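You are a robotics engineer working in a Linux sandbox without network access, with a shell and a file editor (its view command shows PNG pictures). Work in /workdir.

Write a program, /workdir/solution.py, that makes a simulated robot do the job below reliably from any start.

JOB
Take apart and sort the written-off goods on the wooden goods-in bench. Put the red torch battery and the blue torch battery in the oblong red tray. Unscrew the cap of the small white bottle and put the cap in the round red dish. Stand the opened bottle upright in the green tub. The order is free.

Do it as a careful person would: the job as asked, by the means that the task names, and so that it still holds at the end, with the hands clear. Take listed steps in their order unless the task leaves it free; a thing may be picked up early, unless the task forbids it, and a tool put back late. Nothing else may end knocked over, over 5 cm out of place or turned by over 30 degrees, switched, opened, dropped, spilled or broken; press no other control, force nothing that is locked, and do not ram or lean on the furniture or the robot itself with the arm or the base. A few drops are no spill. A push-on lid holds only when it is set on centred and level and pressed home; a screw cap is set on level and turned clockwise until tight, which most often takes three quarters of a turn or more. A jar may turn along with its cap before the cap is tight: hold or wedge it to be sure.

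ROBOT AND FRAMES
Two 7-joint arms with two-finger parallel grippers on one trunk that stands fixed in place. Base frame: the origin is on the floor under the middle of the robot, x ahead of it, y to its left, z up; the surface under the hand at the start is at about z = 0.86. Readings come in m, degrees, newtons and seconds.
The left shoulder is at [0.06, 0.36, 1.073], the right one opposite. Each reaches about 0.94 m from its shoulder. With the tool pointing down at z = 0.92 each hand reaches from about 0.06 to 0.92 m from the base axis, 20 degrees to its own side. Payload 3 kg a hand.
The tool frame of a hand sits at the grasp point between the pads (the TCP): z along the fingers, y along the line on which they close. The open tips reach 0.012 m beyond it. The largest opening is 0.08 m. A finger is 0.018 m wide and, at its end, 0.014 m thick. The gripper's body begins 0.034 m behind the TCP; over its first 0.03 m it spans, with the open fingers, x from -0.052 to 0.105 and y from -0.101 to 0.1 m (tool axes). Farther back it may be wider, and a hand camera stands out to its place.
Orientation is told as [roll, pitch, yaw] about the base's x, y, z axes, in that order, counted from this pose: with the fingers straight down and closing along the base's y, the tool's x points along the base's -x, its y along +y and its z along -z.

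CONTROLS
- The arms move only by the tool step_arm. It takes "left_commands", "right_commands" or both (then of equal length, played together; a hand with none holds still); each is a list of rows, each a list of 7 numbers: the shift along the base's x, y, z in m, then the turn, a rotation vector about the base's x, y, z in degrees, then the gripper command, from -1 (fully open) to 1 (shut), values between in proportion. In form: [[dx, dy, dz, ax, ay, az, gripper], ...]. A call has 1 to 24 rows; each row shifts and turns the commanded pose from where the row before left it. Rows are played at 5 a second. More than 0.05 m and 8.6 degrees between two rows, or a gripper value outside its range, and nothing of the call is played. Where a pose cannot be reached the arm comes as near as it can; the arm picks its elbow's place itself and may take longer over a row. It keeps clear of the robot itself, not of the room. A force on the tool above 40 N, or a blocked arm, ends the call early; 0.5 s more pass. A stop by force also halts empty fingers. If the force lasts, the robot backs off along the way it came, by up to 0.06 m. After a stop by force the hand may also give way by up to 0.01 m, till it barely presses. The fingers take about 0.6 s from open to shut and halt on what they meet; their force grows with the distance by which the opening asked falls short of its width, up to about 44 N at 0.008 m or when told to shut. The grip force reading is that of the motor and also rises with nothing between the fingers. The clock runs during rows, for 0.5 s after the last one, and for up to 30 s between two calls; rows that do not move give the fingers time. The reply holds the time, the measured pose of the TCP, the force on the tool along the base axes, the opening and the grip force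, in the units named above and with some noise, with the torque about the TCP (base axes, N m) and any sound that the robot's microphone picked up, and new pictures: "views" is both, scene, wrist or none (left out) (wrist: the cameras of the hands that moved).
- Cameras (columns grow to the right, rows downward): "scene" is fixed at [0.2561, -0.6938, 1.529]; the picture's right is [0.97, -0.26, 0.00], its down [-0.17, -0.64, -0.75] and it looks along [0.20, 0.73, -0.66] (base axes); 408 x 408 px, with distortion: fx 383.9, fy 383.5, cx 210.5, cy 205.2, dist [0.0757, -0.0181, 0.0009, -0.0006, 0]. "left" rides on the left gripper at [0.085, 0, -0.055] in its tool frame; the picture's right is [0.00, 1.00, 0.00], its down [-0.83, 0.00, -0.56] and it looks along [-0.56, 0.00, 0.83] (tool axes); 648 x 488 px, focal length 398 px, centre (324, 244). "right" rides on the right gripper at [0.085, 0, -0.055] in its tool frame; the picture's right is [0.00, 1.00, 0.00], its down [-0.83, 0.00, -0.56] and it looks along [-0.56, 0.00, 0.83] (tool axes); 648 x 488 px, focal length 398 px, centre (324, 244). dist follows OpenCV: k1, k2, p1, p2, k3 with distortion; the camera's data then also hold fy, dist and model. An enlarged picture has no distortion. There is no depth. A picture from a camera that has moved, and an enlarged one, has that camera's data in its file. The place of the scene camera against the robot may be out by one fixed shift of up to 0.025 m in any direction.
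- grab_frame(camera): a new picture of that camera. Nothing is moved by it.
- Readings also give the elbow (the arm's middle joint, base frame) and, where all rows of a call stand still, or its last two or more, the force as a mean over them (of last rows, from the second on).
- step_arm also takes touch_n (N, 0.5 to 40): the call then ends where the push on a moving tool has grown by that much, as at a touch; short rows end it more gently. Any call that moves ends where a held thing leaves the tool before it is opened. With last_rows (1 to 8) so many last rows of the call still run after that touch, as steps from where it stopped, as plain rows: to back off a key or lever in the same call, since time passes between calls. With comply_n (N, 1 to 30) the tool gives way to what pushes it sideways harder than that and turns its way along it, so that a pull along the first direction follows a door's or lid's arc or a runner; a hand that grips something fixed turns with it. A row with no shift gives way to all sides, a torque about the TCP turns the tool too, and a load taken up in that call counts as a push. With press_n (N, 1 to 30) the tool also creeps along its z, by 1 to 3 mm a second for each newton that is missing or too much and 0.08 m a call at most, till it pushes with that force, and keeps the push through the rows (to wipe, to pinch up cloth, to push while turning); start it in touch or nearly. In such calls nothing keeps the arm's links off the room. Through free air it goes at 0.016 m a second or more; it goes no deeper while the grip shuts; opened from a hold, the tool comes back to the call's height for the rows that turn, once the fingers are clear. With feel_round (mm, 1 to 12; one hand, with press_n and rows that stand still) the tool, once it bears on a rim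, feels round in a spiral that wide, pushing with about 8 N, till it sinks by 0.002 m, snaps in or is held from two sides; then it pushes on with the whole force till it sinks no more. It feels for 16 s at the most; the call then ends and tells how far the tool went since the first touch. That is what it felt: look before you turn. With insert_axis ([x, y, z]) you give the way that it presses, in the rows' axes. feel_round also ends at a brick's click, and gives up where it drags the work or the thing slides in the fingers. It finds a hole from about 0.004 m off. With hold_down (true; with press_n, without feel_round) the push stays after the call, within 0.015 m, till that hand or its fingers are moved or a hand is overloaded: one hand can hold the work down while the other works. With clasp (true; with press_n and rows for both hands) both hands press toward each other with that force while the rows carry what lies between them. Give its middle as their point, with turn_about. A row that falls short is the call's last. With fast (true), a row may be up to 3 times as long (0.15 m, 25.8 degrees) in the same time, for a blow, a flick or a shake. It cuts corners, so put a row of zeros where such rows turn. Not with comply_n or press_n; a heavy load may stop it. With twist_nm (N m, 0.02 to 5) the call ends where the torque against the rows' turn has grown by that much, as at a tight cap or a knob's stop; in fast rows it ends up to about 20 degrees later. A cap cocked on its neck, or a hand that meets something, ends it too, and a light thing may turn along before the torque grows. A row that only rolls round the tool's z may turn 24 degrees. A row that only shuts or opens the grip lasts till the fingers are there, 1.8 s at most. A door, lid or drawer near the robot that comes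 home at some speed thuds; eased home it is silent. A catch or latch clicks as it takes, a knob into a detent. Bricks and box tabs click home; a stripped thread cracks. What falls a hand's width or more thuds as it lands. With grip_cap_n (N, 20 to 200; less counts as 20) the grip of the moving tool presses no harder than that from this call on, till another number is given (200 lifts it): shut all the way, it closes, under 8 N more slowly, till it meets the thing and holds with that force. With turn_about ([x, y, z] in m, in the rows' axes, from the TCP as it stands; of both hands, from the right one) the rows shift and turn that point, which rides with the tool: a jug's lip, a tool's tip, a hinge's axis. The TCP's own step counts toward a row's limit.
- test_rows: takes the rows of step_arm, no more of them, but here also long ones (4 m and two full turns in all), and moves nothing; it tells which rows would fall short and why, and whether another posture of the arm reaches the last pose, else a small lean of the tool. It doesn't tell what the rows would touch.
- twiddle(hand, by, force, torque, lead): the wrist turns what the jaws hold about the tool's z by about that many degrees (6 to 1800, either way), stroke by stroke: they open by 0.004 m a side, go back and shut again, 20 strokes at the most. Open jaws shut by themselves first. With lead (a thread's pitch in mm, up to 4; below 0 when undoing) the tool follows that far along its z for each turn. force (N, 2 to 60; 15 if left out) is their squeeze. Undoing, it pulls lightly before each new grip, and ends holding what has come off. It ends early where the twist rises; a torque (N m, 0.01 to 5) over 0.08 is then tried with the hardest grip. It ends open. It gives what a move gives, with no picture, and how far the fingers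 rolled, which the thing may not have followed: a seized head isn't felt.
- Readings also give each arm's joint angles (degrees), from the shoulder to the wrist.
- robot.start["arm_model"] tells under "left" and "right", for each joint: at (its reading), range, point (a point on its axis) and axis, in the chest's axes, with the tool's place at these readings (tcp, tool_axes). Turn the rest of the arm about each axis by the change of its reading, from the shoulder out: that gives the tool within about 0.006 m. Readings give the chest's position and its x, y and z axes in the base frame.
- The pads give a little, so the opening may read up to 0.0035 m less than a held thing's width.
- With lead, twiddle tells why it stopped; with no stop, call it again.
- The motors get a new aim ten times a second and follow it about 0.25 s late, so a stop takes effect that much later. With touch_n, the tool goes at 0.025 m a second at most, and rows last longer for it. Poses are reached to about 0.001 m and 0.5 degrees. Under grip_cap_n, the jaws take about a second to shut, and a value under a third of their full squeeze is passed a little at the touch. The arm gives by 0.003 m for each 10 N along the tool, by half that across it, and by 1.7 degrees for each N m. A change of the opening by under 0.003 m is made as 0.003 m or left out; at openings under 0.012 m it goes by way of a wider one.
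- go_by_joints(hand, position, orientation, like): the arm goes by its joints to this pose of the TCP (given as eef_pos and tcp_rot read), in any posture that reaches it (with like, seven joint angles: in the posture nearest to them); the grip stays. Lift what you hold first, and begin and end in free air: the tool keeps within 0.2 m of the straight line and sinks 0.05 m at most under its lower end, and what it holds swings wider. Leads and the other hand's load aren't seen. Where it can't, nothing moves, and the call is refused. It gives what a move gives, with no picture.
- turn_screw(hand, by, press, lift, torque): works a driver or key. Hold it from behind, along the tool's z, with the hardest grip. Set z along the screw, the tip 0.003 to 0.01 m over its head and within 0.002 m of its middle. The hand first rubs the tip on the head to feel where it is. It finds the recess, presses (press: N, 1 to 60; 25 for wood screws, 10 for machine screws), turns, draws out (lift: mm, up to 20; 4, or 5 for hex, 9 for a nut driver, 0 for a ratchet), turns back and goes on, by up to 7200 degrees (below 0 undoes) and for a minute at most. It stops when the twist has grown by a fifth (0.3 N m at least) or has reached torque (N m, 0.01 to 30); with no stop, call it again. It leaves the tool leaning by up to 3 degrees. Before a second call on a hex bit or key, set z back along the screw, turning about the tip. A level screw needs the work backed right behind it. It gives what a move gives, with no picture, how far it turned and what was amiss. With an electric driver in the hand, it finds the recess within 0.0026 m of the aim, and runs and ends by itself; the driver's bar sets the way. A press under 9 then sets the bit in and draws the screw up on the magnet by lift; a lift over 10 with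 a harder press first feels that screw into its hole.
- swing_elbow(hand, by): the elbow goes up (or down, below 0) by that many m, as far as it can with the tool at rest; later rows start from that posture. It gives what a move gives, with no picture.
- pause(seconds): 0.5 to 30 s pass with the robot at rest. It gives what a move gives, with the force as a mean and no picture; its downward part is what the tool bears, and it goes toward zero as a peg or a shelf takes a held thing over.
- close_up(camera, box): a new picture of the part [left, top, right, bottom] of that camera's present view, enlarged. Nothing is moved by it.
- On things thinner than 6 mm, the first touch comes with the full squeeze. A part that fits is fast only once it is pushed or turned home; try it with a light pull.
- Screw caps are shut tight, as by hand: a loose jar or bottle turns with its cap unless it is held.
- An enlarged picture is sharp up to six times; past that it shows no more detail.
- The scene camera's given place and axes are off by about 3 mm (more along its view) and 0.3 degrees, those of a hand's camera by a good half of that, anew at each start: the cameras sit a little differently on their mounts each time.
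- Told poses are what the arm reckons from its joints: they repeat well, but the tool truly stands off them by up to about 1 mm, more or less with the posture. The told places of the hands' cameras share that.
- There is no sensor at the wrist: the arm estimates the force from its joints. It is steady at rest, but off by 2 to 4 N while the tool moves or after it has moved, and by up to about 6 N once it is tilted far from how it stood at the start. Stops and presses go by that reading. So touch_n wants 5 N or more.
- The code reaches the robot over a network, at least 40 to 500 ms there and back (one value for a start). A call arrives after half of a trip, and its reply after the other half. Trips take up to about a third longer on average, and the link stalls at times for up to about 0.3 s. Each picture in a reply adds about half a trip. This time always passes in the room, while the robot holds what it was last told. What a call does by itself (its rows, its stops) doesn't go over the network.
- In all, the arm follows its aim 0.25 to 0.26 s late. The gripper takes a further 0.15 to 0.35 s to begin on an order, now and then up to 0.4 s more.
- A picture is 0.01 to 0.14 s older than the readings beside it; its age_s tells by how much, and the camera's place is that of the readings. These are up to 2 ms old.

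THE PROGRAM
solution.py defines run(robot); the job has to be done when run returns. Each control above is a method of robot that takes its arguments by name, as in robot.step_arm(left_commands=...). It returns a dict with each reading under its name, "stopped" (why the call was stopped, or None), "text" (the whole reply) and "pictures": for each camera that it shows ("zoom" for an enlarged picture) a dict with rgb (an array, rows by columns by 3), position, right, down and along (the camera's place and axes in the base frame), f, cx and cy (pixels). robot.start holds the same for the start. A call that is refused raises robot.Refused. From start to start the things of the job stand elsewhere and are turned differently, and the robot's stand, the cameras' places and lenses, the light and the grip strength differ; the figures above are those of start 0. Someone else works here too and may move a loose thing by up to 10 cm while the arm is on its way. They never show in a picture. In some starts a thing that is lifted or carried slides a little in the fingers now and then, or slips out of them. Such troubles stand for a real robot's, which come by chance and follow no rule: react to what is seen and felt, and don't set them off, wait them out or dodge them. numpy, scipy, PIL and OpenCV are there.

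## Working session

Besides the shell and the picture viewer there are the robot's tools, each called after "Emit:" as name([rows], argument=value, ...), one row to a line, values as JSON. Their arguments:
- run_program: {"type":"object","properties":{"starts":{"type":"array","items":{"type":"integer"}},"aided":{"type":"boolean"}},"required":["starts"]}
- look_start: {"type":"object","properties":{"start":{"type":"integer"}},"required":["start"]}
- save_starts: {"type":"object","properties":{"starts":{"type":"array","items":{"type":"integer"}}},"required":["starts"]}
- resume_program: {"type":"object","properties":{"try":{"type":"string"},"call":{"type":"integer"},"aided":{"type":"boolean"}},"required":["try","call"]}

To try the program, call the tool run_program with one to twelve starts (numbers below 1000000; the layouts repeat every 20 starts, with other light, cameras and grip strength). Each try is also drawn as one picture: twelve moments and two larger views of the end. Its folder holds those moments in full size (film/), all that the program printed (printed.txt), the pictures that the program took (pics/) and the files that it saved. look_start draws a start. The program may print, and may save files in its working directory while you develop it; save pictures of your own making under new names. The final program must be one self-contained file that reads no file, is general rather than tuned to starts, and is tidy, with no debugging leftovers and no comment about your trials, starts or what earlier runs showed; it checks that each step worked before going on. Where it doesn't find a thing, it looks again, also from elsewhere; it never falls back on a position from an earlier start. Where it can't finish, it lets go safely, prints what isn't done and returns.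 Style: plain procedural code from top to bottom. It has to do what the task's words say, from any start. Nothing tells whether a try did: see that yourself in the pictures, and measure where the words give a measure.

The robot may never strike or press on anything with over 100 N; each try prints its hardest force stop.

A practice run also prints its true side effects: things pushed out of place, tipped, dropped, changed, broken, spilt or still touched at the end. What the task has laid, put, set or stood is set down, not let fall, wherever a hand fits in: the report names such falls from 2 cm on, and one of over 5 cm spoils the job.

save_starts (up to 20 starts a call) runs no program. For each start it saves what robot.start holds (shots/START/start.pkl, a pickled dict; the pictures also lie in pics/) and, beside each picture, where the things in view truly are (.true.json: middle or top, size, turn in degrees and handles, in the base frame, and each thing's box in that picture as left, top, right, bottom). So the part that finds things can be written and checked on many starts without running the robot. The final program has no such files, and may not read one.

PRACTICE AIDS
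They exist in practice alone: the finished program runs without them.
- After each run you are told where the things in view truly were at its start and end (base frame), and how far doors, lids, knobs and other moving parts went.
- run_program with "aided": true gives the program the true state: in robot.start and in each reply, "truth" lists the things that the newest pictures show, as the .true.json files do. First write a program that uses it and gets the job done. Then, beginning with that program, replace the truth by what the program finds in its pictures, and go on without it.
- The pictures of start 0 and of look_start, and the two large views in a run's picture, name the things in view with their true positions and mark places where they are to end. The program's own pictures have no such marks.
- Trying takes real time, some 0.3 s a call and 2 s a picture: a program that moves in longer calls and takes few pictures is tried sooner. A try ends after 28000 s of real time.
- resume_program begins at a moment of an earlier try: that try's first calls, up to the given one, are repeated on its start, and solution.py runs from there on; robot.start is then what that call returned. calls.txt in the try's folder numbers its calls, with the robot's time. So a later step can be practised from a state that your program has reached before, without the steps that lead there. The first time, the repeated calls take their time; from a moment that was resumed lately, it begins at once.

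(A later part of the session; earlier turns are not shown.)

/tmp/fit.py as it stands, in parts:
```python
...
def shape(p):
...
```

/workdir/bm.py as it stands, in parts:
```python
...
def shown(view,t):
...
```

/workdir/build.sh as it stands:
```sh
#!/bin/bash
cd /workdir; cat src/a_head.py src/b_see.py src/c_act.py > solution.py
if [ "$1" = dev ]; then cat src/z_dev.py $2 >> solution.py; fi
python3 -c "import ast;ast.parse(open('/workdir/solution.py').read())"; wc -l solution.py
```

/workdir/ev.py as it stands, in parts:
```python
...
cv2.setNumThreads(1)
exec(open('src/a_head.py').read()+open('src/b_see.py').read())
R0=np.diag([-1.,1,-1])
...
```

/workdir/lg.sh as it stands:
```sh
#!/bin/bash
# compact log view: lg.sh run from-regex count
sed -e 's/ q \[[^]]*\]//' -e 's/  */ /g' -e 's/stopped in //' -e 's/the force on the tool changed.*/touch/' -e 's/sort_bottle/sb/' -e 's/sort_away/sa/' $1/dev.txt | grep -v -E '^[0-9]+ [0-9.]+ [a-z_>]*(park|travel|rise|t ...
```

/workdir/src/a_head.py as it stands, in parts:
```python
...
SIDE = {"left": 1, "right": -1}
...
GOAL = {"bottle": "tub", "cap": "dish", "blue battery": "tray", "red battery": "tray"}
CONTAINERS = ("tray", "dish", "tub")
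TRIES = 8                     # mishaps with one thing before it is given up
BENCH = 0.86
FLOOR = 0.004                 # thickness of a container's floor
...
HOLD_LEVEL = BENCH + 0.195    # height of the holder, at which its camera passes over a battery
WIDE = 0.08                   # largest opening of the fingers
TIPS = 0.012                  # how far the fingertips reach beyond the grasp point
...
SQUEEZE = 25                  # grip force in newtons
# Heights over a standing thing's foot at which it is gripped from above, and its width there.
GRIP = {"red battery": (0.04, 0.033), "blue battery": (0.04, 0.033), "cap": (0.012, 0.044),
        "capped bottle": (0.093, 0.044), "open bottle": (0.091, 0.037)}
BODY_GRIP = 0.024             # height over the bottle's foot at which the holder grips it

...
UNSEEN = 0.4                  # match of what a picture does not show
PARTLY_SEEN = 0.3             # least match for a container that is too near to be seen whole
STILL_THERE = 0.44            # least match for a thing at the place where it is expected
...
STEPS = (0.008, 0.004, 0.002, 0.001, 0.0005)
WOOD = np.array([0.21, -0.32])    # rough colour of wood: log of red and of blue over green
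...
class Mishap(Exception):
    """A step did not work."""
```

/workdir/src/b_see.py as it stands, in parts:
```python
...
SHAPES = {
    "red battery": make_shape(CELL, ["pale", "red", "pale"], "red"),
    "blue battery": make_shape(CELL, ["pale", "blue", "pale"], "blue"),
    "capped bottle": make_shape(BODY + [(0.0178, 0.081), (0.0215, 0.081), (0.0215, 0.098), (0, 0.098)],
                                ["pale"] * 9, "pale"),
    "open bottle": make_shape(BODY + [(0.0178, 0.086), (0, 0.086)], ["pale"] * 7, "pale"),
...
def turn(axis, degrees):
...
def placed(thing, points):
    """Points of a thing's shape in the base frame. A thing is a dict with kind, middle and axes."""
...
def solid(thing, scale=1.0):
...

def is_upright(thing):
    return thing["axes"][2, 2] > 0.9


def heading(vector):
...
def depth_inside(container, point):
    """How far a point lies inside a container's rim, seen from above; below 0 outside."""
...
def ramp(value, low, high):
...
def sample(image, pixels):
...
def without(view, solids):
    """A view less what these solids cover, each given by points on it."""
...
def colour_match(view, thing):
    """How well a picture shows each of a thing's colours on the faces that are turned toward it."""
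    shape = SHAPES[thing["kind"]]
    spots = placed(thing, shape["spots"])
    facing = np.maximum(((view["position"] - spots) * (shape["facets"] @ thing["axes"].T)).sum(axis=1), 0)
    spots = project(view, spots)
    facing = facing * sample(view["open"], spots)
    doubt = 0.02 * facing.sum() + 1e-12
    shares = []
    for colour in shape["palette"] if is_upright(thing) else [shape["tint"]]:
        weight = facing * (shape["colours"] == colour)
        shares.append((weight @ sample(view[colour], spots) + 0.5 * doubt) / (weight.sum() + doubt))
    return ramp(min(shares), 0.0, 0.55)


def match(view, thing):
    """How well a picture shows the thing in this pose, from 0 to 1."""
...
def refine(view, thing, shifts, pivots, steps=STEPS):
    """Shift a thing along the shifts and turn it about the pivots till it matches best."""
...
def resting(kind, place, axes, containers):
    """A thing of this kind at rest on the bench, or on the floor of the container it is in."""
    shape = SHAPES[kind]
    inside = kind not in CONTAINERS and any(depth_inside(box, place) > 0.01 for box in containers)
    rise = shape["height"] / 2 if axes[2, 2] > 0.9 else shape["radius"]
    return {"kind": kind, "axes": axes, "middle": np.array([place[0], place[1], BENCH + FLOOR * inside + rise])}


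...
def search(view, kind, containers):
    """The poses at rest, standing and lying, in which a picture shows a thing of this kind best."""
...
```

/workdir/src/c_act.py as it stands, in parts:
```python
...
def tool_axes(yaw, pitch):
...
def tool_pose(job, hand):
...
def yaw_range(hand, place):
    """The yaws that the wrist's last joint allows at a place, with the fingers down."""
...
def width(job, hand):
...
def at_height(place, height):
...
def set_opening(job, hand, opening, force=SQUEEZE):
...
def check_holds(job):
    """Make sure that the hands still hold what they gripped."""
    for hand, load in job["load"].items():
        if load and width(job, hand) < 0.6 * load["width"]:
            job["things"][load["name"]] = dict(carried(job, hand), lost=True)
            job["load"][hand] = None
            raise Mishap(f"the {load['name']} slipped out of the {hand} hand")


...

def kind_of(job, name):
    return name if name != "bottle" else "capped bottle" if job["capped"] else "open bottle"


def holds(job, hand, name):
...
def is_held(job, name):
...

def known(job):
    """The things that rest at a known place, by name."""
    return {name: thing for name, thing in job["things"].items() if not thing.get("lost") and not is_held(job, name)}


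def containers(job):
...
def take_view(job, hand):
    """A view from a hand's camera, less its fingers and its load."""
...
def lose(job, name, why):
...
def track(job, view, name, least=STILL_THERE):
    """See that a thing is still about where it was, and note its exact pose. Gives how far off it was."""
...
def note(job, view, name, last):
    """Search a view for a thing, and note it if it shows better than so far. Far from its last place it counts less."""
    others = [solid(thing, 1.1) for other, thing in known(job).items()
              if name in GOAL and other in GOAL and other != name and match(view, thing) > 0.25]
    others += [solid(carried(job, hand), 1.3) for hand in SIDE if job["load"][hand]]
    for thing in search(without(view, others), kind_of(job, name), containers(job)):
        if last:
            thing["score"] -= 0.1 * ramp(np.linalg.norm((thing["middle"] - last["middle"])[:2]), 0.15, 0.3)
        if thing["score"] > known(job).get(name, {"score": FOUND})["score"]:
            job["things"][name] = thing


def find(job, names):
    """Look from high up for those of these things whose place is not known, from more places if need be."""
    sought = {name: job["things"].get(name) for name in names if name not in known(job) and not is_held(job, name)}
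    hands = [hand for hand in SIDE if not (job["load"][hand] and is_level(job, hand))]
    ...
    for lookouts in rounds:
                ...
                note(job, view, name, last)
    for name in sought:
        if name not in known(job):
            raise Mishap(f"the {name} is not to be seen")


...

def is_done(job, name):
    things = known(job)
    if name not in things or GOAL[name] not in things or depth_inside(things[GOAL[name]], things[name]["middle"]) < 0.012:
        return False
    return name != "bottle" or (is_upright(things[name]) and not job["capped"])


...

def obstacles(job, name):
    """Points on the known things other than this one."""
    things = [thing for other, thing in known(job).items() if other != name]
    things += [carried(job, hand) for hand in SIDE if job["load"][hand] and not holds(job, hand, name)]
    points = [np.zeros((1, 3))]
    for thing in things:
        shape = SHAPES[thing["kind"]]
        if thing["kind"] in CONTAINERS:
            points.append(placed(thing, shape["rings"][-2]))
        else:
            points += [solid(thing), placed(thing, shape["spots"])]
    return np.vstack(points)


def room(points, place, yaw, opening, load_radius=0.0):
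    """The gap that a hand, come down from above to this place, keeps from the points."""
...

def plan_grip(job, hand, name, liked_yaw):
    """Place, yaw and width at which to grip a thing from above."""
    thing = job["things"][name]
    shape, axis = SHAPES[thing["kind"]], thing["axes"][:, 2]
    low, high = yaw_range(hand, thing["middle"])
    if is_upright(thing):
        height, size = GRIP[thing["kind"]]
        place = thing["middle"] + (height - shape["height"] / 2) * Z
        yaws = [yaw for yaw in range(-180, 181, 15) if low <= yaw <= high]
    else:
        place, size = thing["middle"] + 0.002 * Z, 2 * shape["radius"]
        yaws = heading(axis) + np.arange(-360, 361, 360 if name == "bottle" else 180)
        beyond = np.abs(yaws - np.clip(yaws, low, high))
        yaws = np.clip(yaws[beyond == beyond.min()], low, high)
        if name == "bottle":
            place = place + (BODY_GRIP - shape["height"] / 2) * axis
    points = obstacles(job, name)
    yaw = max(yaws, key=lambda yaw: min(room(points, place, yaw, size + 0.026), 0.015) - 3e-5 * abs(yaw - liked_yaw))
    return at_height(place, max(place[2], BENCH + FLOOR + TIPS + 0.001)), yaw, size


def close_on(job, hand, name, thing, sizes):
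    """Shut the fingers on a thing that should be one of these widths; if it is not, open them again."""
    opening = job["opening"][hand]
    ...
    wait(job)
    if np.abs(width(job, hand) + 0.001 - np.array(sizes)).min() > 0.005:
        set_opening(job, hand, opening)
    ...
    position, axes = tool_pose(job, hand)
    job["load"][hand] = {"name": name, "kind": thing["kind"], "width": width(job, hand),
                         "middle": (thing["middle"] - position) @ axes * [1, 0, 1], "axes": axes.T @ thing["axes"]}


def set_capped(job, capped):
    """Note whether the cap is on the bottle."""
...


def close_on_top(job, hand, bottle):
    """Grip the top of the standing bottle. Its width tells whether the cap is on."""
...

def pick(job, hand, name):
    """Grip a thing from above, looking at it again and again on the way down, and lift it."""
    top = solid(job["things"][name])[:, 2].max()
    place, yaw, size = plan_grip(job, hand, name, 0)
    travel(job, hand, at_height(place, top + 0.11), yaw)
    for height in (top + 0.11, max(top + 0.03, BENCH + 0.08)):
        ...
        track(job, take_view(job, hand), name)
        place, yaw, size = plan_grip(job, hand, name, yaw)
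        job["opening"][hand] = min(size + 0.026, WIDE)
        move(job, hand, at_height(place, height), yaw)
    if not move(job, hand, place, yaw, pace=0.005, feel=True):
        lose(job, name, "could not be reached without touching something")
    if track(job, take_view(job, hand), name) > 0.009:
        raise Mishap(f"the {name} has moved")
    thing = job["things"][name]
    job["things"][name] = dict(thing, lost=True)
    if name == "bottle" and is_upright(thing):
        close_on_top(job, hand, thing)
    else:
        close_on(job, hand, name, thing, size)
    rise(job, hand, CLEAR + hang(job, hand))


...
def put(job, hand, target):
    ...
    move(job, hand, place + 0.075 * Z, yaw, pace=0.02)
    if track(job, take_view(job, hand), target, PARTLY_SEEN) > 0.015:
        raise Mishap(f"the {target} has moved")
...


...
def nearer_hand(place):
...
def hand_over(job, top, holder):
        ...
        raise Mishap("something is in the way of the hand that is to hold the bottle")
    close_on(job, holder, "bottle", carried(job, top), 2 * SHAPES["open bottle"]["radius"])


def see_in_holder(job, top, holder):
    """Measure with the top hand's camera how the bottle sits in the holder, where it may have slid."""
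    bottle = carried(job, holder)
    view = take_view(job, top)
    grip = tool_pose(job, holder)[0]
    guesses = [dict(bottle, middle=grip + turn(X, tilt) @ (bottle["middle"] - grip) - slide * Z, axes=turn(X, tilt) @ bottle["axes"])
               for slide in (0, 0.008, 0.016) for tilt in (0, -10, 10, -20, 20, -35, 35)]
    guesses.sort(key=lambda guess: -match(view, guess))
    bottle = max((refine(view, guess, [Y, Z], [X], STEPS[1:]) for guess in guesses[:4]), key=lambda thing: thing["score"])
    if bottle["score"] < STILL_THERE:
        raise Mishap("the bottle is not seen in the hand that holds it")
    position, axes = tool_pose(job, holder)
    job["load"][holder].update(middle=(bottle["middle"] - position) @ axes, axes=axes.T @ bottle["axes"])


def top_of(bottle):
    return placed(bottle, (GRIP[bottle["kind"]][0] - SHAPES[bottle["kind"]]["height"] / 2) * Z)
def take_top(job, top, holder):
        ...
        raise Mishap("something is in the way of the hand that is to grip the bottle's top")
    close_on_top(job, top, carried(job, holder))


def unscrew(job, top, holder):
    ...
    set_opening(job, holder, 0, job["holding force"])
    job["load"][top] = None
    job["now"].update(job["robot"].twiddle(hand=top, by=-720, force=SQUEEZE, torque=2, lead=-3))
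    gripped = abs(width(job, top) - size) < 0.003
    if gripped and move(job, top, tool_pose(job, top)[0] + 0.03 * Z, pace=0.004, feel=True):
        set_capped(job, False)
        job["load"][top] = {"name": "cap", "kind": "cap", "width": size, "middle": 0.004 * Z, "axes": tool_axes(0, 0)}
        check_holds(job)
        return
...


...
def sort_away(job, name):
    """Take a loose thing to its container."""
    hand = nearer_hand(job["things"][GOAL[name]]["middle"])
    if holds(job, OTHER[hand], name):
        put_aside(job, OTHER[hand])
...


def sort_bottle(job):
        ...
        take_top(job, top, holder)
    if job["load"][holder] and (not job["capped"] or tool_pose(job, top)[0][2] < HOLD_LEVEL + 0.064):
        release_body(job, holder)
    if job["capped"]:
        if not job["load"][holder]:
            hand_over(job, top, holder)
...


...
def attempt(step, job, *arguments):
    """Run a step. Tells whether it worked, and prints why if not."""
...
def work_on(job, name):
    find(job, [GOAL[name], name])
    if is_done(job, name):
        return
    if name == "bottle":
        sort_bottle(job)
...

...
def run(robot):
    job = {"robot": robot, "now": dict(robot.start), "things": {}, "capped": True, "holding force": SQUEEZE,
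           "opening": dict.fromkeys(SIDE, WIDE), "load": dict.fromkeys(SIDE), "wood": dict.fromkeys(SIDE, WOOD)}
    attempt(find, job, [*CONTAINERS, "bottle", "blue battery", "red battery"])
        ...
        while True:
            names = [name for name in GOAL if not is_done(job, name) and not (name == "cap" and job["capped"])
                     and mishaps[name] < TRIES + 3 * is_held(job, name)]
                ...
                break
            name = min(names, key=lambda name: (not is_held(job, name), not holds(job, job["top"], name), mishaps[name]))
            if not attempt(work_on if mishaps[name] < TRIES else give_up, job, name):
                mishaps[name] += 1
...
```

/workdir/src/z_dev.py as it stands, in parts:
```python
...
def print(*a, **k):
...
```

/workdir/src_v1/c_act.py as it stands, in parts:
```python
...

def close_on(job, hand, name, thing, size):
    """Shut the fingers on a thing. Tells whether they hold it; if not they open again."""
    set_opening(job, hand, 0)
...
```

View /workdir/v/m.png

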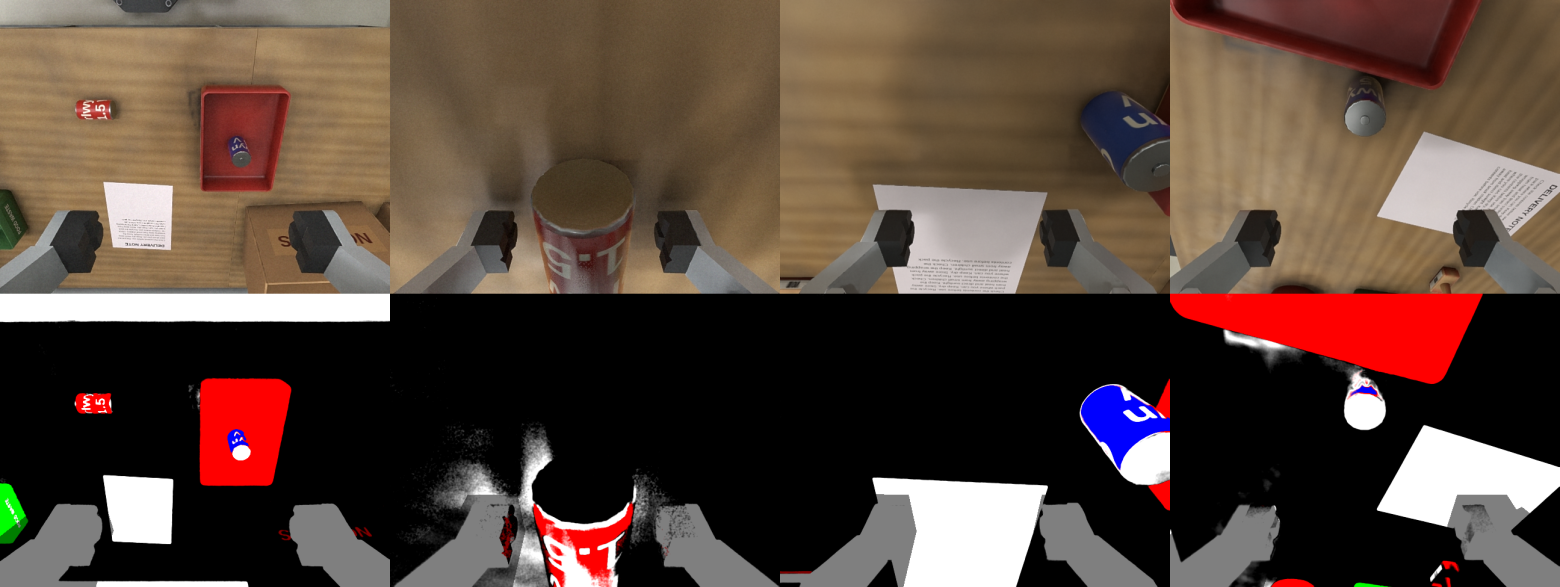

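```bash
cd /workdir && ./lg.sh runs/010_start13 'track blue' 24 | grep -E "lower|let_go|track blue|close_on"; echo; grep -h -E "close_on [LR]" runs/0{07,09,10}_*/dev.txt | sed -E 's/.* ([a-z_>]+) ([LR]) .* w ([0-9.]+) g ([0-9.]+).*/\1 \3/' | sort | awk '{a[$1]=a[$1]" "$2} END{for(k in a) print k, a[k]}'; grep -h -E "left the tool" runs/0*/dev.txt | sed -e 's/ q \[[^]]*\]//' | cut -c1-140
```

```text
 track blue battery [0.4865 0.1105 0.8892] U 0.95 err [-3 1 -1] tilt 0 off 5.0
 track blue battery [0.4875 0.1105 0.8892] U 0.85 err [-2 1 -1] tilt 0 off 1.0
 track blue battery [0.4875 0.111 0.8892] U 0.82 err [-2 1 -1] tilt 0 off 0.5
94 174.8 fetch>pick>close_on L [0.4871, 0.1109, 0.9002] yaw 0 F [0.4, 0.1, 0.2] w 0.0329 g 21.0 
104 189.6 sa>put>lower L [0.4414, 0.2982, 0.9131] yaw 0 F [0.3, 0.5, -1.0] w 0.0329 g 21.4 
105 192.1 sa>put>lower L [0.4415, 0.2992, 0.9041] yaw 0 F [-0.1, 1.6, 1.6] w 0.0329 g 21.7 STOP row 9 (left hand): touch
107 195.2 sa>put>let_go L [0.4416, 0.2992, 0.904] yaw 0 F [0.0, 1.4, 0.4] w 0.049 g 0.1 
108 197.0 sa>put>let_go L [0.441, 0.2992, 0.9538] yaw 0 F [0.4, 0.1, 0.1] w 0.049 g 0.0 
 track blue battery [0.4394 0.2982 0.8932] U 0.78 err [-5 -1 -1] tilt 0 off 2.7

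pick>close_on_top>close_on  0.0425 0.0435 0.0435 0.0436 0.0436 0.0437 0.0437 0.0437 0.0437 0.0437 0.0437 0.0437 0.0437 0.0437 0.0437 0.0437
fetch>pick>close_on  0.0325 0.0326 0.0328 0.0328 0.0328 0.0328 0.0328 0.0328 0.0329 0.0329 0.0329 0.0329 0.0329 0.0329 0.0329 0.0329 0.0329 0.0329 0.0329 0.0329 0.0329 0.0329 0.0329 0.0329 0.0329 0.0329 0.0329 0.033 0.033 0.033 0.033 0.033 0.033 0.049 0.0499
take_top>close_on_top>close_on  0.0363 0.0364 0.0364 0.0365 0.0366 0.0366 0.0366 0.0366 0.0367 0.0367 0.037 0.0371 0.0374 0.0377 0.0378
sort_bottle>hand_over>close_on  0.0496 0.0497 0.0499 0.0499 0.0499 0.0499 0.0499 0.05 0.05 0.05 0.05 0.0501 0.0503 0.0503
lift t 36.2 stopped stopped in row 3 (left hand): the held thing left the tool; the comman left [0.4894, 0.0588, 0.9904] F [0.3, 1.5, -0.3] 
over dish t 121.3 stopped stopped in row 4 (right hand): the held thing left the tool; the comma right [0.4553, -0.255, 1.1202] F [0.1, -0.8
lift t 14.7 stopped stopped in row 3 (left hand): the held thing left the tool; the comman left [0.5181, 0.0819, 0.9903] F [3.8, -0.2, -3.0]
lift t 32.1 stopped stopped in row 3 (left hand): the held thing left the tool; the comman left [0.5901, 0.1102, 0.9903] F [2.6, -0.1, -1.1]
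lift t 56.2 stopped stopped in row 4 (right hand): the held thing left the tool; the comma right [0.5696, -0.0504, 1.0404] F [0.6, 3.2, -2.4
406 614.4 clear_hands>put>lower L [0.6086, -0.091, 0.9551] yaw -90 F [4.3, 0.1, -2.1] w 0.038  STOP stopped in row 5 (left hand): the held t
1292 1822.3 clear_hands>put>travel L [0.5691, -0.0915, 1.0489] yaw 0 F [2.8, -2.8, -4.6] w 0.017  ## heard: thud STOP stopped in row 5 (left
172 297.4 fetch>pick>rise L [0.2942, 0.009, 0.9996] yaw 0 F [0.7, 0.4, -1.3] w 0.014 g 0.1  STOP stopped in row 6 (left hand): the held thin
96 171.6 fetch>pick>rise L [0.5867, 0.109, 1.0101] yaw 0 F [2.9, 0.2, -2.0] w 0.025 g 0.1  STOP stopped in row 7 (left hand): the held thing
215 364.5 fetch>pick>rise L [0.3677, 0.1495, 1.0209] yaw 0 F [0.1, 2.0, -1.4] w 0.0278 g 0.1  ## heard: thud STOP stopped in row 7 (left han
23 35.8 fetch>pick>rise R [0.4686, -0.1013, 1.0138] yaw 0 F [0.1, -0.3, -0.5] w 0.03 g 0.2  STOP stopped in row 4 (right hand): the held thi
136 258.5 fetch>pick>rise L [0.3683, 0.1494, 0.9923] yaw 0 F [-0.1, 1.4, -1.6] w 0.0178 g 0.0  STOP stopped in row 6 (left hand): the held t
23 36.4 fetch>pick>rise R [0.4661, -0.0997, 1.0369] yaw 0 F [-1.8, -0.2, 0.0] w 0.0387 g 0.2  STOP stopped in row 5 (right hand): the held t
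40 62.6 fetch>pick>rise L [0.4883, 0.0615, 1.0049] yaw 0 F [-0.4, -1.1, 1.1] w 0.0279 g 0.0  STOP stopped in row 7 (left hand): the held thi
92 135.7 fetch>pick>rise R [0.4501, -0.1491, 1.0076] yaw -85 F [-0.5, 0.7, -0.4] w 0.0384 g 0.0  STOP stopped in row 7 (right hand): the hel
128 222.2 fetch>pick>rise L [0.3677, 0.1, 1.0043] yaw 0 F [0.9, -0.2, 0.1] w 0.0248 g 0.1  STOP stopped in row 7 (left hand): the held thing
```

```bash
cd /workdir && cp -r src src_v2 && python3 - <<'E'
def edit(p,pairs):
    s=open(p).read()
    for a,b in pairs:
        assert s.count(a)==1,(p,a,s.count(a))
        s=s.replace(a,b)
    open(p,'w').write(s)
edit('src/b_see.py',[
('''    """How well a picture shows each of a thing's colours on the faces that are turned toward it."""''',
 '''    """How well a picture shows a thing's colours on the faces that are turned toward it.

    In a search each colour has to show in its own place; a thing that is expected there may show any of them.
    """'''),
('''    shares = []
    for colour in shape["palette"] if is_upright(thing) else [shape["tint"]]:
        weight = facing * (shape["colours"] == colour)
        shares.append((weight @ sample(view[colour], spots) + 0.5 * doubt) / (weight.sum() + doubt))
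    return ramp(min(shares), 0.0, 0.55)
''','''    shown = {colour: sample(view[colour], spots) for colour in shape["palette"]}
    bands = {colour: shape["colours"] == colour for colour in (shown if is_upright(thing) else [shape["tint"]])}
    if view.get("searched"):
        tests = [(facing * band, shown[colour]) for colour, band in bands.items()]
    else:
        tests = [(facing * sum(bands.values()), np.minimum(sum(shown.values()), 1))]
    return ramp(min((weight @ hits + 0.5 * doubt) / (weight.sum() + doubt) for weight, hits in tests), 0.0, 0.55)
'''),
('''    shape = SHAPES[kind]
    families =''','''    shape, view = SHAPES[kind], dict(view, searched=True)
    families ='''),
('''def is_upright(thing):''','''def reshaped(thing, kind):
    """The same thing as another kind, with its foot at the same place."""
    growth = SHAPES[kind]["height"] - SHAPES[thing["kind"]]["height"]
    return dict(thing, kind=kind, middle=thing["middle"] + growth / 2 * thing["axes"][:, 2])


def is_upright(thing):'''),
])
edit('src/c_act.py',[
('''def kind_of(job, name):
    return name if name != "bottle" else "capped bottle" if job["capped"] else "open bottle"
''','''def kinds_of(job, name):
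    return job["bottle kinds"] if name == "bottle" else [name]
'''),
('''def known(job):''','''def is_capped(job):
    """Whether the cap was on the bottle when that was last seen or felt."""
    bottles = [job["load"][hand] for hand in SIDE if holds(job, hand, "bottle")] + [job["things"].get("bottle")]
    return not bottles[0] or bottles[0]["kind"] == "capped bottle"


def known(job):'''),
('''    for thing in search(without(view, others), kind_of(job, name), containers(job)):
''','''    view = without(view, others)
    for thing in (thing for kind in kinds_of(job, name) for thing in search(view, kind, containers(job))):
'''),
('''def is_done(job, name):
    things = known(job)
    if name not in things or GOAL[name] not in things or depth_inside(things[GOAL[name]], things[name]["middle"]) < 0.012:
        return False
    return name != "bottle" or (is_upright(things[name]) and not job["capped"])
''','''def is_inside(job, name, target):
    things = known(job)
    return name in things and target in things and depth_inside(things[target], things[name]["middle"]) > 0.012


def is_done(job, name):
    """Whether a thing has been set down, not let fall, and is in its container as it should be."""
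    if name not in job["set down"] or not is_inside(job, name, GOAL[name]):
        return False
    return name != "bottle" or (is_upright(job["things"][name]) and not is_capped(job))
'''),
('''    if is_upright(thing):
        height, size = GRIP[thing["kind"]]
        place = thing["middle"] + (height - shape["height"] / 2) * Z
        yaws = [yaw for yaw in range(-180, 181, 15) if low <= yaw <= high]
    else:
        place, size = thing["middle"] + 0.002 * Z, 2 * shape["radius"]
        yaws = heading(axis) + np.arange(-360, 361, 360 if name == "bottle" else 180)
        beyond = np.abs(yaws - np.clip(yaws, low, high))
        yaws = np.clip(yaws[beyond == beyond.min()], low, high)
        if name == "bottle":
            place = place + (BODY_GRIP - shape["height"] / 2) * axis
    points = obstacles(job, name)
    yaw = max(yaws, key=lambda yaw: min(room(points, place, yaw, size + 0.026), 0.015) - 3e-5 * abs(yaw - liked_yaw))
    return at_height(place, max(place[2], BENCH + FLOOR + TIPS + 0.001)), yaw, size
''','''    if is_upright(thing):
        height, size = GRIP[thing["kind"]]
        place = thing["middle"] + (height - shape["height"] / 2) * Z
        grips = [(place, yaw, size, 0) for yaw in range(-180, 181, 15)]
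    elif name == "bottle":
        grips = [(thing["middle"] + (BODY_GRIP + shift - shape["height"] / 2) * axis + 0.002 * Z, heading(axis) + yaw,
                  GRIP_ACROSS[name], abs(shift) / 3) for shift in (0, -0.01, 0.012, 0.024) for yaw in (-360, 0, 360)]
    else:
        grips = [(thing["middle"] + 0.002 * Z, heading(axis) + yaw, GRIP_ALONG[name] if yaw % 180 else GRIP_ACROSS[name],
                  0.012 if yaw % 180 else 0) for yaw in range(-360, 361, 90)]
    points = obstacles(job, name)
    merits = [min(room(points, place, np.clip(yaw, low, high), min(size + 0.026, WIDE)), 0.015) - drawback
              - 3e-5 * abs(yaw - liked_yaw) - 0.002 * abs(yaw - np.clip(yaw, low, high))
              for place, yaw, size, drawback in grips]
    place, yaw, size, _ = grips[np.argmax(merits)]
    return at_height(place, max(place[2], BENCH + FLOOR + TIPS + 0.001)), np.clip(yaw, low, high), size
'''),
('''def close_on(job, hand, name, thing, sizes):
    """Shut the fingers on a thing that should be one of these widths; if it is not, open them again."""''',
'''def close_on(job, hand, name, thing, size):
    """Shut the fingers on a thing, which they centre and square. If it is not of this width, open them again."""'''),
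('''    if np.abs(width(job, hand) + 0.001 - np.array(sizes)).min() > 0.005:''','''    if abs(width(job, hand) - size) > 0.0035:'''),
('''    job["load"][hand] = {"name": name, "kind": thing["kind"], "width": width(job, hand),
                         "middle": (thing["middle"] - position) @ axes * [1, 0, 1], "axes": axes.T @ thing["axes"]}
''','''    axis = thing["axes"][:, 2] @ axes
    squared = axis * ([0, 1, 0] if abs(axis[1]) > 0.7 else [1, 0, 1])
    squaring = Rotation.align_vectors([squared], [axis])[0].as_matrix()
    job["load"][hand] = {"name": name, "kind": thing["kind"], "width": width(job, hand),
                         "middle": (thing["middle"] - position) @ axes * [1, 0, 1], "axes": squaring @ axes.T @ thing["axes"]}
    job["set down"].discard(name)
'''),
(open('src/c_act.py').read().split('def set_capped')[1].split('def pick(')[0].join(['def set_capped','']),''),
('''    if track(job, take_view(job, hand), name) > 0.009:
        raise Mishap(f"the {name} has moved")
    thing = job["things"][name]
    job["things"][name] = dict(thing, lost=True)
    if name == "bottle" and is_upright(thing):
        close_on_top(job, hand, thing)
    else:
        close_on(job, hand, name, thing, size)
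''','''    thing = job["things"][name]
    if track(job, take_view(job, hand), name, PARTLY_SEEN) > (0.009 if is_upright(thing) else 0.02):
        raise Mishap(f"the {name} has moved")
    job["things"][name] = dict(thing, lost=True)
    close_on(job, hand, name, thing, size)
'''),
('''    job["load"][hand] = None
    set_opening(job, hand, load["width"] + (''','''    job["load"][hand] = None
    job["set down"].add(load["name"])
    set_opening(job, hand, load["width"] + ('''),
('''carried(job, top), 2 * SHAPES["open bottle"]["radius"])''','''carried(job, top), GRIP_ACROSS["bottle"])'''),
('''    bottle = carried(job, holder)
    view = take_view(job, top)
    grip = tool_pose(job, holder)[0]
    guesses = [dict(bottle, middle=grip + turn(X, tilt) @ (bottle["middle"] - grip) - slide * Z, axes=turn(X, tilt) @ bottle["axes"])
               for slide in (0, 0.008, 0.016) for tilt in (0, -10, 10, -20, 20, -35, 35)]
    guesses.sort(key=lambda guess: -match(view, guess))
    bottle = max((refine(view, guess, [Y, Z], [X], STEPS[1:]) for guess in guesses[:4]), key=lambda thing: thing["score"])
    if bottle["score"] < STILL_THERE:
        raise Mishap("the bottle is not seen in the hand that holds it")
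    position, axes = tool_pose(job, holder)
    job["load"][holder].update(middle=(bottle["middle"] - position) @ axes, axes=axes.T @ bottle["axes"])
''','''    view = take_view(job, top)
    grip, axes = tool_pose(job, holder)
    fits = []
    for bottle in (reshaped(carried(job, holder), kind) for kind in job["bottle kinds"]):
        guesses = [dict(bottle, middle=grip + tilt @ (bottle["middle"] - grip) - slide * Z, axes=tilt @ bottle["axes"])
                   for slide in (0, 0.008, 0.016) for tilt in (turn(X, angle) for angle in (0, -10, 10, -20, 20, -35, 35))]
        guesses.sort(key=lambda guess: -match(view, guess))
        fits += [refine(view, guess, [Y, Z], [X], STEPS[1:]) for guess in guesses[:4]]
    bottle = max(fits, key=lambda thing: thing["score"])
    if bottle["score"] < STILL_THERE:
        raise Mishap("the bottle is not seen in the hand that holds it")
    job["load"][holder].update(kind=bottle["kind"], middle=(bottle["middle"] - grip) @ axes, axes=axes.T @ bottle["axes"])
'''),
('''    close_on_top(job, top, carried(job, holder))
''','''    close_on(job, top, "bottle", carried(job, holder), GRIP[job["load"][holder]["kind"]][1])
'''),
('''    job["load"][top] = None
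    job["now"].update(job["robot"].twiddle''','''    cap = {"name": "cap", "kind": "cap", "width": size, "middle": 0.004 * Z, "axes": tool_axes(0, 0)}
    job["things"]["cap"] = dict(cap, middle=tool_pose(job, top)[0], lost=True)
    job["load"][top], job["bottle kinds"] = None, ["capped bottle", "open bottle"]
    job["now"].update(job["robot"].twiddle'''),
('''        set_capped(job, False)
        job["load"][top] = {"name": "cap", "kind": "cap", "width": size, "middle": 0.004 * Z, "axes": tool_axes(0, 0)}
''','''        job["load"] = {top: cap, holder: reshaped(job["load"][holder], "open bottle")}
        job["bottle kinds"] = ["open bottle"]
'''),
('''(not job["capped"] or tool_pose''','''(not is_capped(job) or tool_pose'''),
('''    if job["capped"]:
        if not job''','''    if is_capped(job):
        if not job'''),
('''    find(job, [GOAL[name], name])
    if is_done(job, name):
        return
    if name''','''    if not is_held(job, name) and not {name, GOAL[name]} <= set(known(job)):
        raise Mishap(f"the {name} or the {GOAL[name]} has not been found")
    if is_done(job, name):
        return
    if name'''),
('''    for name in sought:
        if name not in known(job):
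            raise Mishap(f"the {name} is not to be seen")
''','''    for name in sought:
        if name not in known(job):
            raise Mishap(f"the {name} is not to be seen")
'''),
('''"things": {}, "capped": True, "holding force": SQUEEZE,
''','''"things": {}, "set down": set(),
           "bottle kinds": ["capped bottle"], "holding force": SQUEEZE,
'''),
('''not (name == "cap" and job["capped"])''','''not (name == "cap" and is_capped(job))'''),
('''            name = min(names, key=lambda name: (not is_held(job, name), not holds(job, job["top"], name), mishaps[name]))
''','''            if not all(job["load"].values()):
                attempt(find, job, [*CONTAINERS, *names])
            name = min(names, key=lambda name: (not holds(job, job["top"], name), not (name == "cap" and is_inside(job, name, "tub")),
                                                not is_held(job, name), mishaps[name] // 3))
'''),
('''    hand = nearer_hand(job["things"][GOAL[name]]["middle"])
    if holds''','''    hand = nearer_hand(job["things"][GOAL[name]]["middle"])
    if holds'''),
])
edit('src/a_head.py',[
('BODY_GRIP = 0.024 ','''GRIP_ACROSS = {"red battery": 0.033, "blue battery": 0.033, "cap": 0.044, "bottle": 0.05}    # widths of lying things
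GRIP_ALONG = {"red battery": 0.06, "blue battery": 0.06, "cap": 0.017}                      # and their lengths
BODY_GRIP = 0.024 '''),
('least match for a container that is too near','least match for a thing that is too near'),
('"capped bottle": (0.093, 0.044)','"capped bottle": (0.093, 0.0435)'),
('"cap": (0.012, 0.044)','"cap": (0.012, 0.0435)'),
('(0.091, 0.037)','(0.091, 0.0365)'),
])
E
grep -n "capped\"\]\|set_capped\|close_on_top\|kind_of" src/*.py; python3 -c "import scipy; print(scipy.__version__)"; python3 - <<'E'
from scipy.spatial.transform import Rotation as R
import numpy as np,warnings
print(R.align_vectors([[0,0,0.9]],[[0,0.3,0.9]])[0].as_rotvec(degrees=True), R.align_vectors([[0,0,1.]],[[0,0,1.]])[0].as_rotvec(degrees=True))
E
grep -h "open bottle\|GRIP" src/a_head.py; grep -h -E "take_top>close_on_top" runs/010_start3/dev.txt | cut -c1-120
```

```text
1.16.1
[18.43494882  0.          0.        ] [0. 0. 0.]
"""Sort the written-off goods: open bottle into the tub, its cap into the dish, batteries into the tray.
GRIP = {"red battery": (0.04, 0.033), "blue battery": (0.04, 0.033), "cap": (0.012, 0.0435),
        "capped bottle": (0.093, 0.0435), "open bottle": (0.091, 0.0365)}
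GRIP_ACROSS = {"red battery": 0.033, "blue battery": 0.033, "cap": 0.044, "bottle": 0.05}    # widths of lying things
GRIP_ALONG = {"red battery": 0.06, "blue battery": 0.06, "cap": 0.017}                      # and their lengths
BODY_GRIP = 0.024             # height over the bottle's foot at which the holder grips it
58 115.7 take_top>close_on_top>close_on R [0.4709, -0.1502, 1.1304] yaw 0 F [-0.7, -2.0, -0.4] w 0.0364 g 22.9 q [-6, -2
```

```bash
cd /workdir && grep -l "over dish t 121.3" runs/*/dev.txt; f=$(grep -l "over dish t 121.3" runs/*/dev.txt); d=$(dirname $f); ls $d; grep -n -B3 -A6 "over dish t 121.3" $f | cut -c1-260; cat tr.py; python3 tr.py $d/log.pkl | tail -12
```

```text
runs/004_start3/dev.txt
calls.txt
dev.txt
film
film.png
log.pkl
pics
printed.txt
solution.py
58-unwind t 119.8 stopped None right [0.4667, -0.1536, 1.1232] F [16.0, -5.8, -26.6] w 0.0432 44.1 q [7, -19, 18, 130, 5, 68, 22]
59-      moved pill bottle [ 0.47  -0.153  1.071] [ 0.464 -0.155  1.078] tilt 4 yaw 174.0 rel [-0.     0.003  0.022]
60-      moved lid [ 0.47  -0.152  1.116] [ 0.462 -0.153  1.121] tilt 4 yaw -175.0 rel [-0.005  0.001 -0.002]
61:over dish t 121.3 stopped stopped in row 4 (right hand): the held thing left the tool; the comma right [0.4553, -0.255, 1.1202] F [0.1, -0.8, -1.2] w 0.0105 0.0 q [4, -27, 9, 138, 5, 69, 11]
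62-      moved pill bottle [ 0.464 -0.155  1.078] [ 0.47  -0.171  1.062] tilt 43 yaw 169.0 rel [ 0.    -0.016  0.019]
63-      moved lid [ 0.462 -0.153  1.121] [ 0.469 -0.2    1.093] tilt 43 yaw 177.0 rel [ 0.014  0.055 -0.027]
64-over dish t 123.2 stopped None right [0.4497, -0.3497, 0.9792] F [-0.1, -0.1, -1.4] w 0.0 35.2 q [-1, -20, 2, 154, 2, 45, 0]
65-      moved pill bottle [ 0.47  -0.171  1.062] [ 0.47  -0.177  1.047] tilt 106 yaw -176.0 rel [ 0.    -0.022  0.004]
66-      moved lid [ 0.469 -0.2    1.093] [ 0.47  -0.218  1.035] tilt 106 yaw -179.0 rel [ 0.    -0.063 -0.008]
67-lower t 124.6 stopped None right [0.4499, -0.3502, 0.9005] F [-0.3, -0.9, 0.5] w 0.0 34.8 q [-1, -8, 3, 158, 0, 30, 2]
import pickle,sys,numpy as np
L=pickle.load(open(sys.argv[1],'rb')); last={}
for i,(tag,r) in enumerate(L):
    cur={}
    for t in r.get('truth',[]):
        if 'centre' in t and t['name'] in ('torch battery','pill bottle','lid','ball dish','food waste tub','faulty goods tray'):
            cur.setdefault(t['name'],[]).append(t)
    for n,ts in cur.items():
        for t in ts:
            c=np.array(t['centre'])
            if c[2]>0.92: continue
            if all(np.linalg.norm(c-o)>0.012 for o in last.get(n,[])[-3:]):
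                last.setdefault(n,[]).append(c); print(i,tag[-28:],n,c.round(3).tolist(),'tilt',t.get('tilt'))
0 start ball dish [0.45, -0.35, 0.878] tilt 0
0 start food waste tub [0.62, -0.35, 0.89] tilt 0
0 start faulty goods tray [0.43, 0.2, 0.882] tilt 0
5 hover b0 torch battery [0.358, -0.06, 0.89] tilt 0
6 hover b0 torch battery [0.353, -0.083, 0.89] tilt 0
12 lower torch battery [0.39, 0.199, 0.918] tilt 1
12 lower torch battery [0.49, 0.01, 0.89] tilt 0
13 set torch battery [0.389, 0.2, 0.895] tilt 0
22 lower torch battery [0.47, 0.2, 0.92] tilt 0
23 set torch battery [0.471, 0.201, 0.895] tilt 0
51 grip pill bottle [0.472, -0.17, 0.885] tilt 90
51 grip lid [0.471, -0.213, 0.885] tilt 90
```

```bash
cd /workdir && cat > ed.py <<'E'
def edit(p,pairs):
    s=open(p).read()
    for a,b in pairs:
        assert s.count(a)==1,(p,a,s.count(a))
        s=s.replace(a,b)
    open(p,'w').write(s)
def func(p,name,new):
    import re
    s=open(p).read(); m=re.search(r'^def %s\(.*?(?=^\n\n|\Z)'%name,s,re.S|re.M); assert m,name
    open(p,'w').write(s[:m.start()]+new.strip('\n')+'\n'+s[m.end():])
A,B,C,D='src/a_head.py','src/b_see.py','src/c_act.py','src/z_dev.py'
E
python3 - <<'E'
from ed import *
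func(C,'obstacles','''
def obstacles(job, name):
    """Points on the known things other than this one; of a container, on its wall."""
    things = [thing for other, thing in known(job).items() if other != name]
    things += [carried(job, hand) for hand in SIDE if job["load"][hand] and not holds(job, hand, name)]
    points = [np.zeros((1, 3))]
    for thing in things:
        shape = SHAPES[thing["kind"]]
        if thing["kind"] in CONTAINERS:
            points += [placed(thing, ring) for ring in np.linspace(*shape["rings"][1:3], 5)]
        else:
            points += [solid(thing), placed(thing, shape["spots"])]
    return np.vstack(points)
''')
func(C,'plan_grip','''
def grips_on(name, thing):
    """The ways to grip a thing from above, each as place, yaw, width and a drawback in metres of room."""
    height, axis = SHAPES[thing["kind"]]["height"], thing["axes"][:, 2]
    if is_upright(thing):
        level, size = GRIP[thing["kind"]]
        return [(thing["middle"] + (level - height / 2) * Z, yaw, size, 0) for yaw in range(-180, 181, 15)]
    middle, yaws = thing["middle"] + 0.002 * Z, np.arange(-360, 361, 90)
    if name == "bottle":
        return [(middle + (BODY_GRIP + shift - height / 2) * axis, heading(axis) + yaw, GRIP_ACROSS[name], abs(shift) / 3)
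                for shift in (0, -0.01, 0.012, 0.024) for yaw in yaws[::4]]
    return ([(middle, heading(axis) + yaw, GRIP_ACROSS[name], 0) for yaw in yaws[::2]]
            + [(middle, heading(axis) + yaw, GRIP_ALONG[name], 0.012) for yaw in yaws[1::2]])


def plan_grip(job, hand, name, liked_yaw):
    """Place, yaw, width and opening for the grip on a thing that leaves most room and that the wrist allows."""
    thing, points = job["things"][name], obstacles(job, name)
    plans = []
    for place, wish, size, drawback in grips_on(name, thing):
        place = at_height(place, max(place[2], BENCH + FLOOR + TIPS + 0.001))
        yaw = np.clip(wish, *yaw_range(hand, place))
        gap = room(points, place, yaw, min(size + 0.026, WIDE))
        opening = min(size + np.clip(0.018 + 2 * gap, 0.01, 0.026), WIDE)
        merit = min(gap, 0.015) - drawback - 0.002 * abs(yaw - wish) - 3e-5 * abs(yaw - liked_yaw)
        plans.append((merit, place, yaw, size, opening))
    return max(plans, key=lambda plan: plan[0])[1:]
''')
edit(C,[
('''    place, yaw, size = plan_grip(job, hand, name, 0)
''','''    place, yaw, size, _ = plan_grip(job, hand, name, -90 * SIDE[hand] * (job["mishaps"][name] // 2 % 2))
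'''),
('''        place, yaw, size = plan_grip(job, hand, name, yaw)
        job["opening"][hand] = min(size + 0.026, WIDE)
''','''        place, yaw, size, job["opening"][hand] = plan_grip(job, hand, name, yaw)
'''),
('''    if not is_held(job, name) and not {name, GOAL[name]} <= set(known(job)):
        raise Mishap(f"the {name} or the {GOAL[name]} has not been found")
''','''    find(job, [GOAL[name], name])
'''),
])
func(C,'run','''
def to_do(job):
    return [name for name in GOAL if not is_done(job, name) and not (name == "cap" and is_capped(job))]


def next_name(job):
    """The thing to work on: first what is in the top hand or in the bottle's way, then what is in the holder."""
    names = [name for name in to_do(job) if job["mishaps"][name] < TRIES + 3 * is_held(job, name)]
    return max(names, default=None, key=lambda name: (
        holds(job, job["top"], name), name == "cap" and is_inside(job, name, "tub"), is_held(job, name), -(job["mishaps"][name] // 3)))


def run(robot):
    job = {"robot": robot, "now": dict(robot.start), "things": {}, "set down": set(), "mishaps": dict.fromkeys(GOAL, 0),
           "bottle kinds": ["capped bottle"], "holding force": SQUEEZE,
           "opening": dict.fromkeys(SIDE, WIDE), "load": dict.fromkeys(SIDE), "wood": dict.fromkeys(SIDE, WOOD)}
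    attempt(find, job, [*CONTAINERS, *to_do(job)])
    bottle, tub = (job["things"].get(name, {"middle": np.zeros(3)})["middle"] for name in ("bottle", "tub"))
    job["station"] = np.clip(bottle, [0.44, -0.15, HOLD_LEVEL], [0.58, 0.15, HOLD_LEVEL])
    job["top"] = nearer_hand(tub)

    for _ in range(3):
        while name := next_name(job):
            if not attempt(work_on if job["mishaps"][name] < TRIES else give_up, job, name):
                job["mishaps"][name] += 1
                if not all(job["load"].values()):
                    attempt(find, job, to_do(job))
        checks = [attempt(check_container, job, target) for target in CONTAINERS]
        if all(checks):
            break
    for hand in SIDE:
        attempt(park, job, hand)

    for name, target in GOAL.items():
        print(f"{'Done' if is_done(job, name) else 'Not done'}: the {name} into the {target}.")
''')
E
sed -n '/^def work_on/,$p' src/c_act.py | head -30; python3 --version; python3 bm.py setA.pkl 2 | grep -E " n "; python3 trk.py runs/010_start{3,11,13}/log.pkl runs/009_start{3,10}/log.pkl
```

```text
def work_on(job, name):
    find(job, [GOAL[name], name])
    if is_done(job, name):
        return
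    if name == "bottle":
        sort_bottle(job)
    else:
        sort_away(job, name)


def check_container(job, target):
    """See that what has been put in a container is still there."""
    names = [name for name in GOAL if GOAL[name] == target and is_done(job, name)]
    if names:
        hand = nearer_hand(job["things"][target]["middle"])
        park(job, OTHER[hand])
        confirm(job, hand, names)


def to_do(job):
    return [name for name in GOAL if not is_done(job, name) and not (name == "cap" and is_capped(job))]


def next_name(job):
    """The thing to work on: first what is in the top hand or in the bottle's way, then what is in the holder."""
    names = [name for name in to_do(job) if job["mishaps"][name] < TRIES + 3 * is_held(job, name)]
    return max(names, default=None, key=lambda name: (
        holds(job, job["top"], name), name == "cap" and is_inside(job, name, "tub"), is_held(job, name), -(job["mishaps"][name] // 3)))


Python 3.13.15
red battery n 17 med 0.78 e90 4.8 t 0.3 
blue battery n 13 med 0.80 e90 4.9 t 0.2 
capped bottle n 9 med 0.93 e90 4.4 t 0.7 
open bottle n 4 med 0.68 e90 3.8 t 0.7 
cap n 4 med 0.00 e90 2.9 t 0.3 
dish n 15 med 0.91 e90 2.8 t 0.1 
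tray n 12 med 0.86 e90 4.3 t 0.2 
tub n 18 med 0.90 e90 3.9 t 0.1 
('blue battery', 'confirm') 2 med 0.79 low [(0.76, 'start3:175'), (0.79, 'start13:113')] err max (np.float64(4.6), 'start13:113')
('blue battery', 'pick') 15 med 0.83 low [(0.71, 'start3:89'), (0.76, 'start3:148')] err max (np.float64(3.5), 'start13:85')
('blue battery L', 'confirm') 1 med 0.86 low [(0.86, 'start11:565')] err max (np.float64(2.5), 'start11:565')
('blue battery L', 'pick') 3 med 0.82 low [(0.62, 'start11:109'), (0.82, 'start11:105')] err max (np.float64(6.0), 'start11:109')
('cap', 'confirm') 6 med 0.94 low [(0.89, 'start10:60'), (0.92, 'start3:52')] err max (np.float64(4.5), 'start3:52')
('capped bottle', 'confirm') 1 med 0.83 low [(0.83, 'start11:179')] err max (np.float64(1.8), 'start11:179')
('capped bottle', 'pick') 16 med 0.91 low [(0.58, 'start13:20'), (0.65, 'start13:16')] err max (np.float64(3.6), 'start3:20')
('capped bottle L', 'pick') 6 med 0.9 low [(0.59, 'start11:146'), (0.61, 'start11:89')] err max (np.float64(2.1), 'start11:142')
('dish', 'confirm') 12 med 0.91 low [(0.85, 'start13:52'), (0.85, 'start13:52')] err max (np.float64(2.8), 'start3:52')
('dish', 'look_into') 8 med 0.87 low [(0.69, 'start13:39'), (0.69, 'start13:39')] err max (np.float64(2.8), 'start3:39')
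('dish', 'put') 8 med 0.78 low [(0.6, 'start13:43'), (0.6, 'start13:43')] err max (np.float64(2.8), 'start3:43')
('open bottle', 'confirm') 4 med 0.88 low [(0.84, 'start13:80'), (0.87, 'start10:88')] err max (np.float64(4.7), 'start3:80')
('red battery', 'confirm') 4 med 0.77 low [(0.76, 'start3:122'), (0.76, 'start11:73')] err max (np.float64(2.0), 'start11:73')
('red battery', 'pick') 16 med 0.77 low [(0.44, 'start3:129'), (0.61, 'start3:98')] err max (np.float64(3.5), 'start13:117')
('red battery L', 'pick') 4 med 0.79 low [(0.52, 'start13:144'), (0.77, 'start13:140')] err max (np.float64(26.1), 'start13:144')
('tray', 'confirm') 10 med 0.84 low [(0.82, 'start11:73'), (0.82, 'start11:73')] err max (np.float64(5.1), 'start13:113')
('tray', 'look_into') 14 med 0.72 low [(0.65, 'start11:115'), (0.65, 'start11:115')] err max (np.float64(3.2), 'start13:99')
('tray', 'put') 14 med 0.6 low [(0.54, 'start3:103'), (0.54, 'start3:103')] err max (np.float64(2.8), 'start11:119')
('tub', 'confirm') 9 med 0.91 low [(0.86, 'start13:80'), (0.86, 'start13:80')] err max (np.float64(3.4), 'start3:80')
('tub', 'look_into') 9 med 0.76 low [(0.74, 'start13:67'), (0.74, 'start13:67')] err max (np.float64(3.6), 'start11:167')
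('tub', 'put') 9 med 0.74 low [(0.71, 'start13:71'), (0.71, 'start13:71')] err max (np.float64(4.3), 'start3:71')
```

```bash
cd /workdir && grep -h "in holder" runs/0{09,10}*/dev.txt | cut -c1-120; python3 - <<'E'
from ed import *
edit(C,[
('''        track(job, take_view(job, hand), name)
''','''        track(job, take_view(job, hand), name, GLIMPSED)
'''),
('''    thing = job["things"][name]
    if track(job, take_view(job, hand), name, PARTLY_SEEN) > (0.009 if is_upright(thing) else 0.02):
        raise Mishap(f"the {name} has moved")
''','''    thing, view = job["things"][name], take_view(job, hand)
    if colour_match(view, thing) < 0.6 or (is_upright(thing) and track(job, view, name, GLIMPSED) > 0.009):
        lose(job, name, "has moved")
'''),
('target, PARTLY_SEEN','target, GLIMPSED')])
edit(A,[('PARTLY_SEEN = 0.3             # least match for a thing that is too near to be seen whole','GLIMPSED = 0.3                # least match for a thing on which a hand is coming down')])
E
```

```text
     in holder bottle [ 0.4657 -0.0055  1.076 ] U 0.84 err [ 0 -1  1] tilt 0 axis [-0.  0.  1.]
     in holder bottle [ 0.4702 -0.0959  1.0762] U 0.75 err [ 0 -2  1] tilt 0 axis [-0.   -0.02  1.  ]
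     in holder bottle [ 0.4715 -0.1533  1.0838] U 0.84 err [ 0 -2  7] tilt 1 axis [0.01 0.01 1.  ]
     in holder bottle [ 0.5154 -0.1046  1.0772] U 0.86 err [-1 -1  2] tilt 0 axis [-0.    0.01  1.  ]
     in holder bottle [ 0.4706 -0.1068  1.0767] U 0.88 err [ 1 -1  2] tilt 1 axis [0. 0. 1.]
     in holder bottle [ 0.5197 -0.1041  1.0785] U 0.81 err [ 0 -3  3] tilt 0 axis [-0.01 -0.01  1.  ]
     in holder bottle [ 0.4697 -0.0056  1.0762] U 0.88 err [ 0 -1  2] tilt 1 axis [0.   0.01 1.  ]
     in holder bottle [ 0.4665 -0.1044  1.0829] U 0.55 err [-2 -1 -6] tilt 3 axis [ 0.37 -0.07  0.92]
     in holder bottle [ 0.4676 -0.0514  1.079 ] U 0.78 err [ 0 -1  4] tilt 0 axis [0.   0.03 1.  ]
     in holder bottle [0.566  0.003  1.0806] U 0.84 err [-1  1  6] tilt 0 axis [-0.  0.  1.]
     in holder bottle [ 0.4715 -0.1502  1.0818] U 0.82 err [-1 -2  7] tilt 0 axis [0. 0. 1.]
     in holder bottle [ 0.519  -0.1026  1.0772] U 0.83 err [ 0 -4  3] tilt 0 axis [0.01 0.01 1.  ]
```

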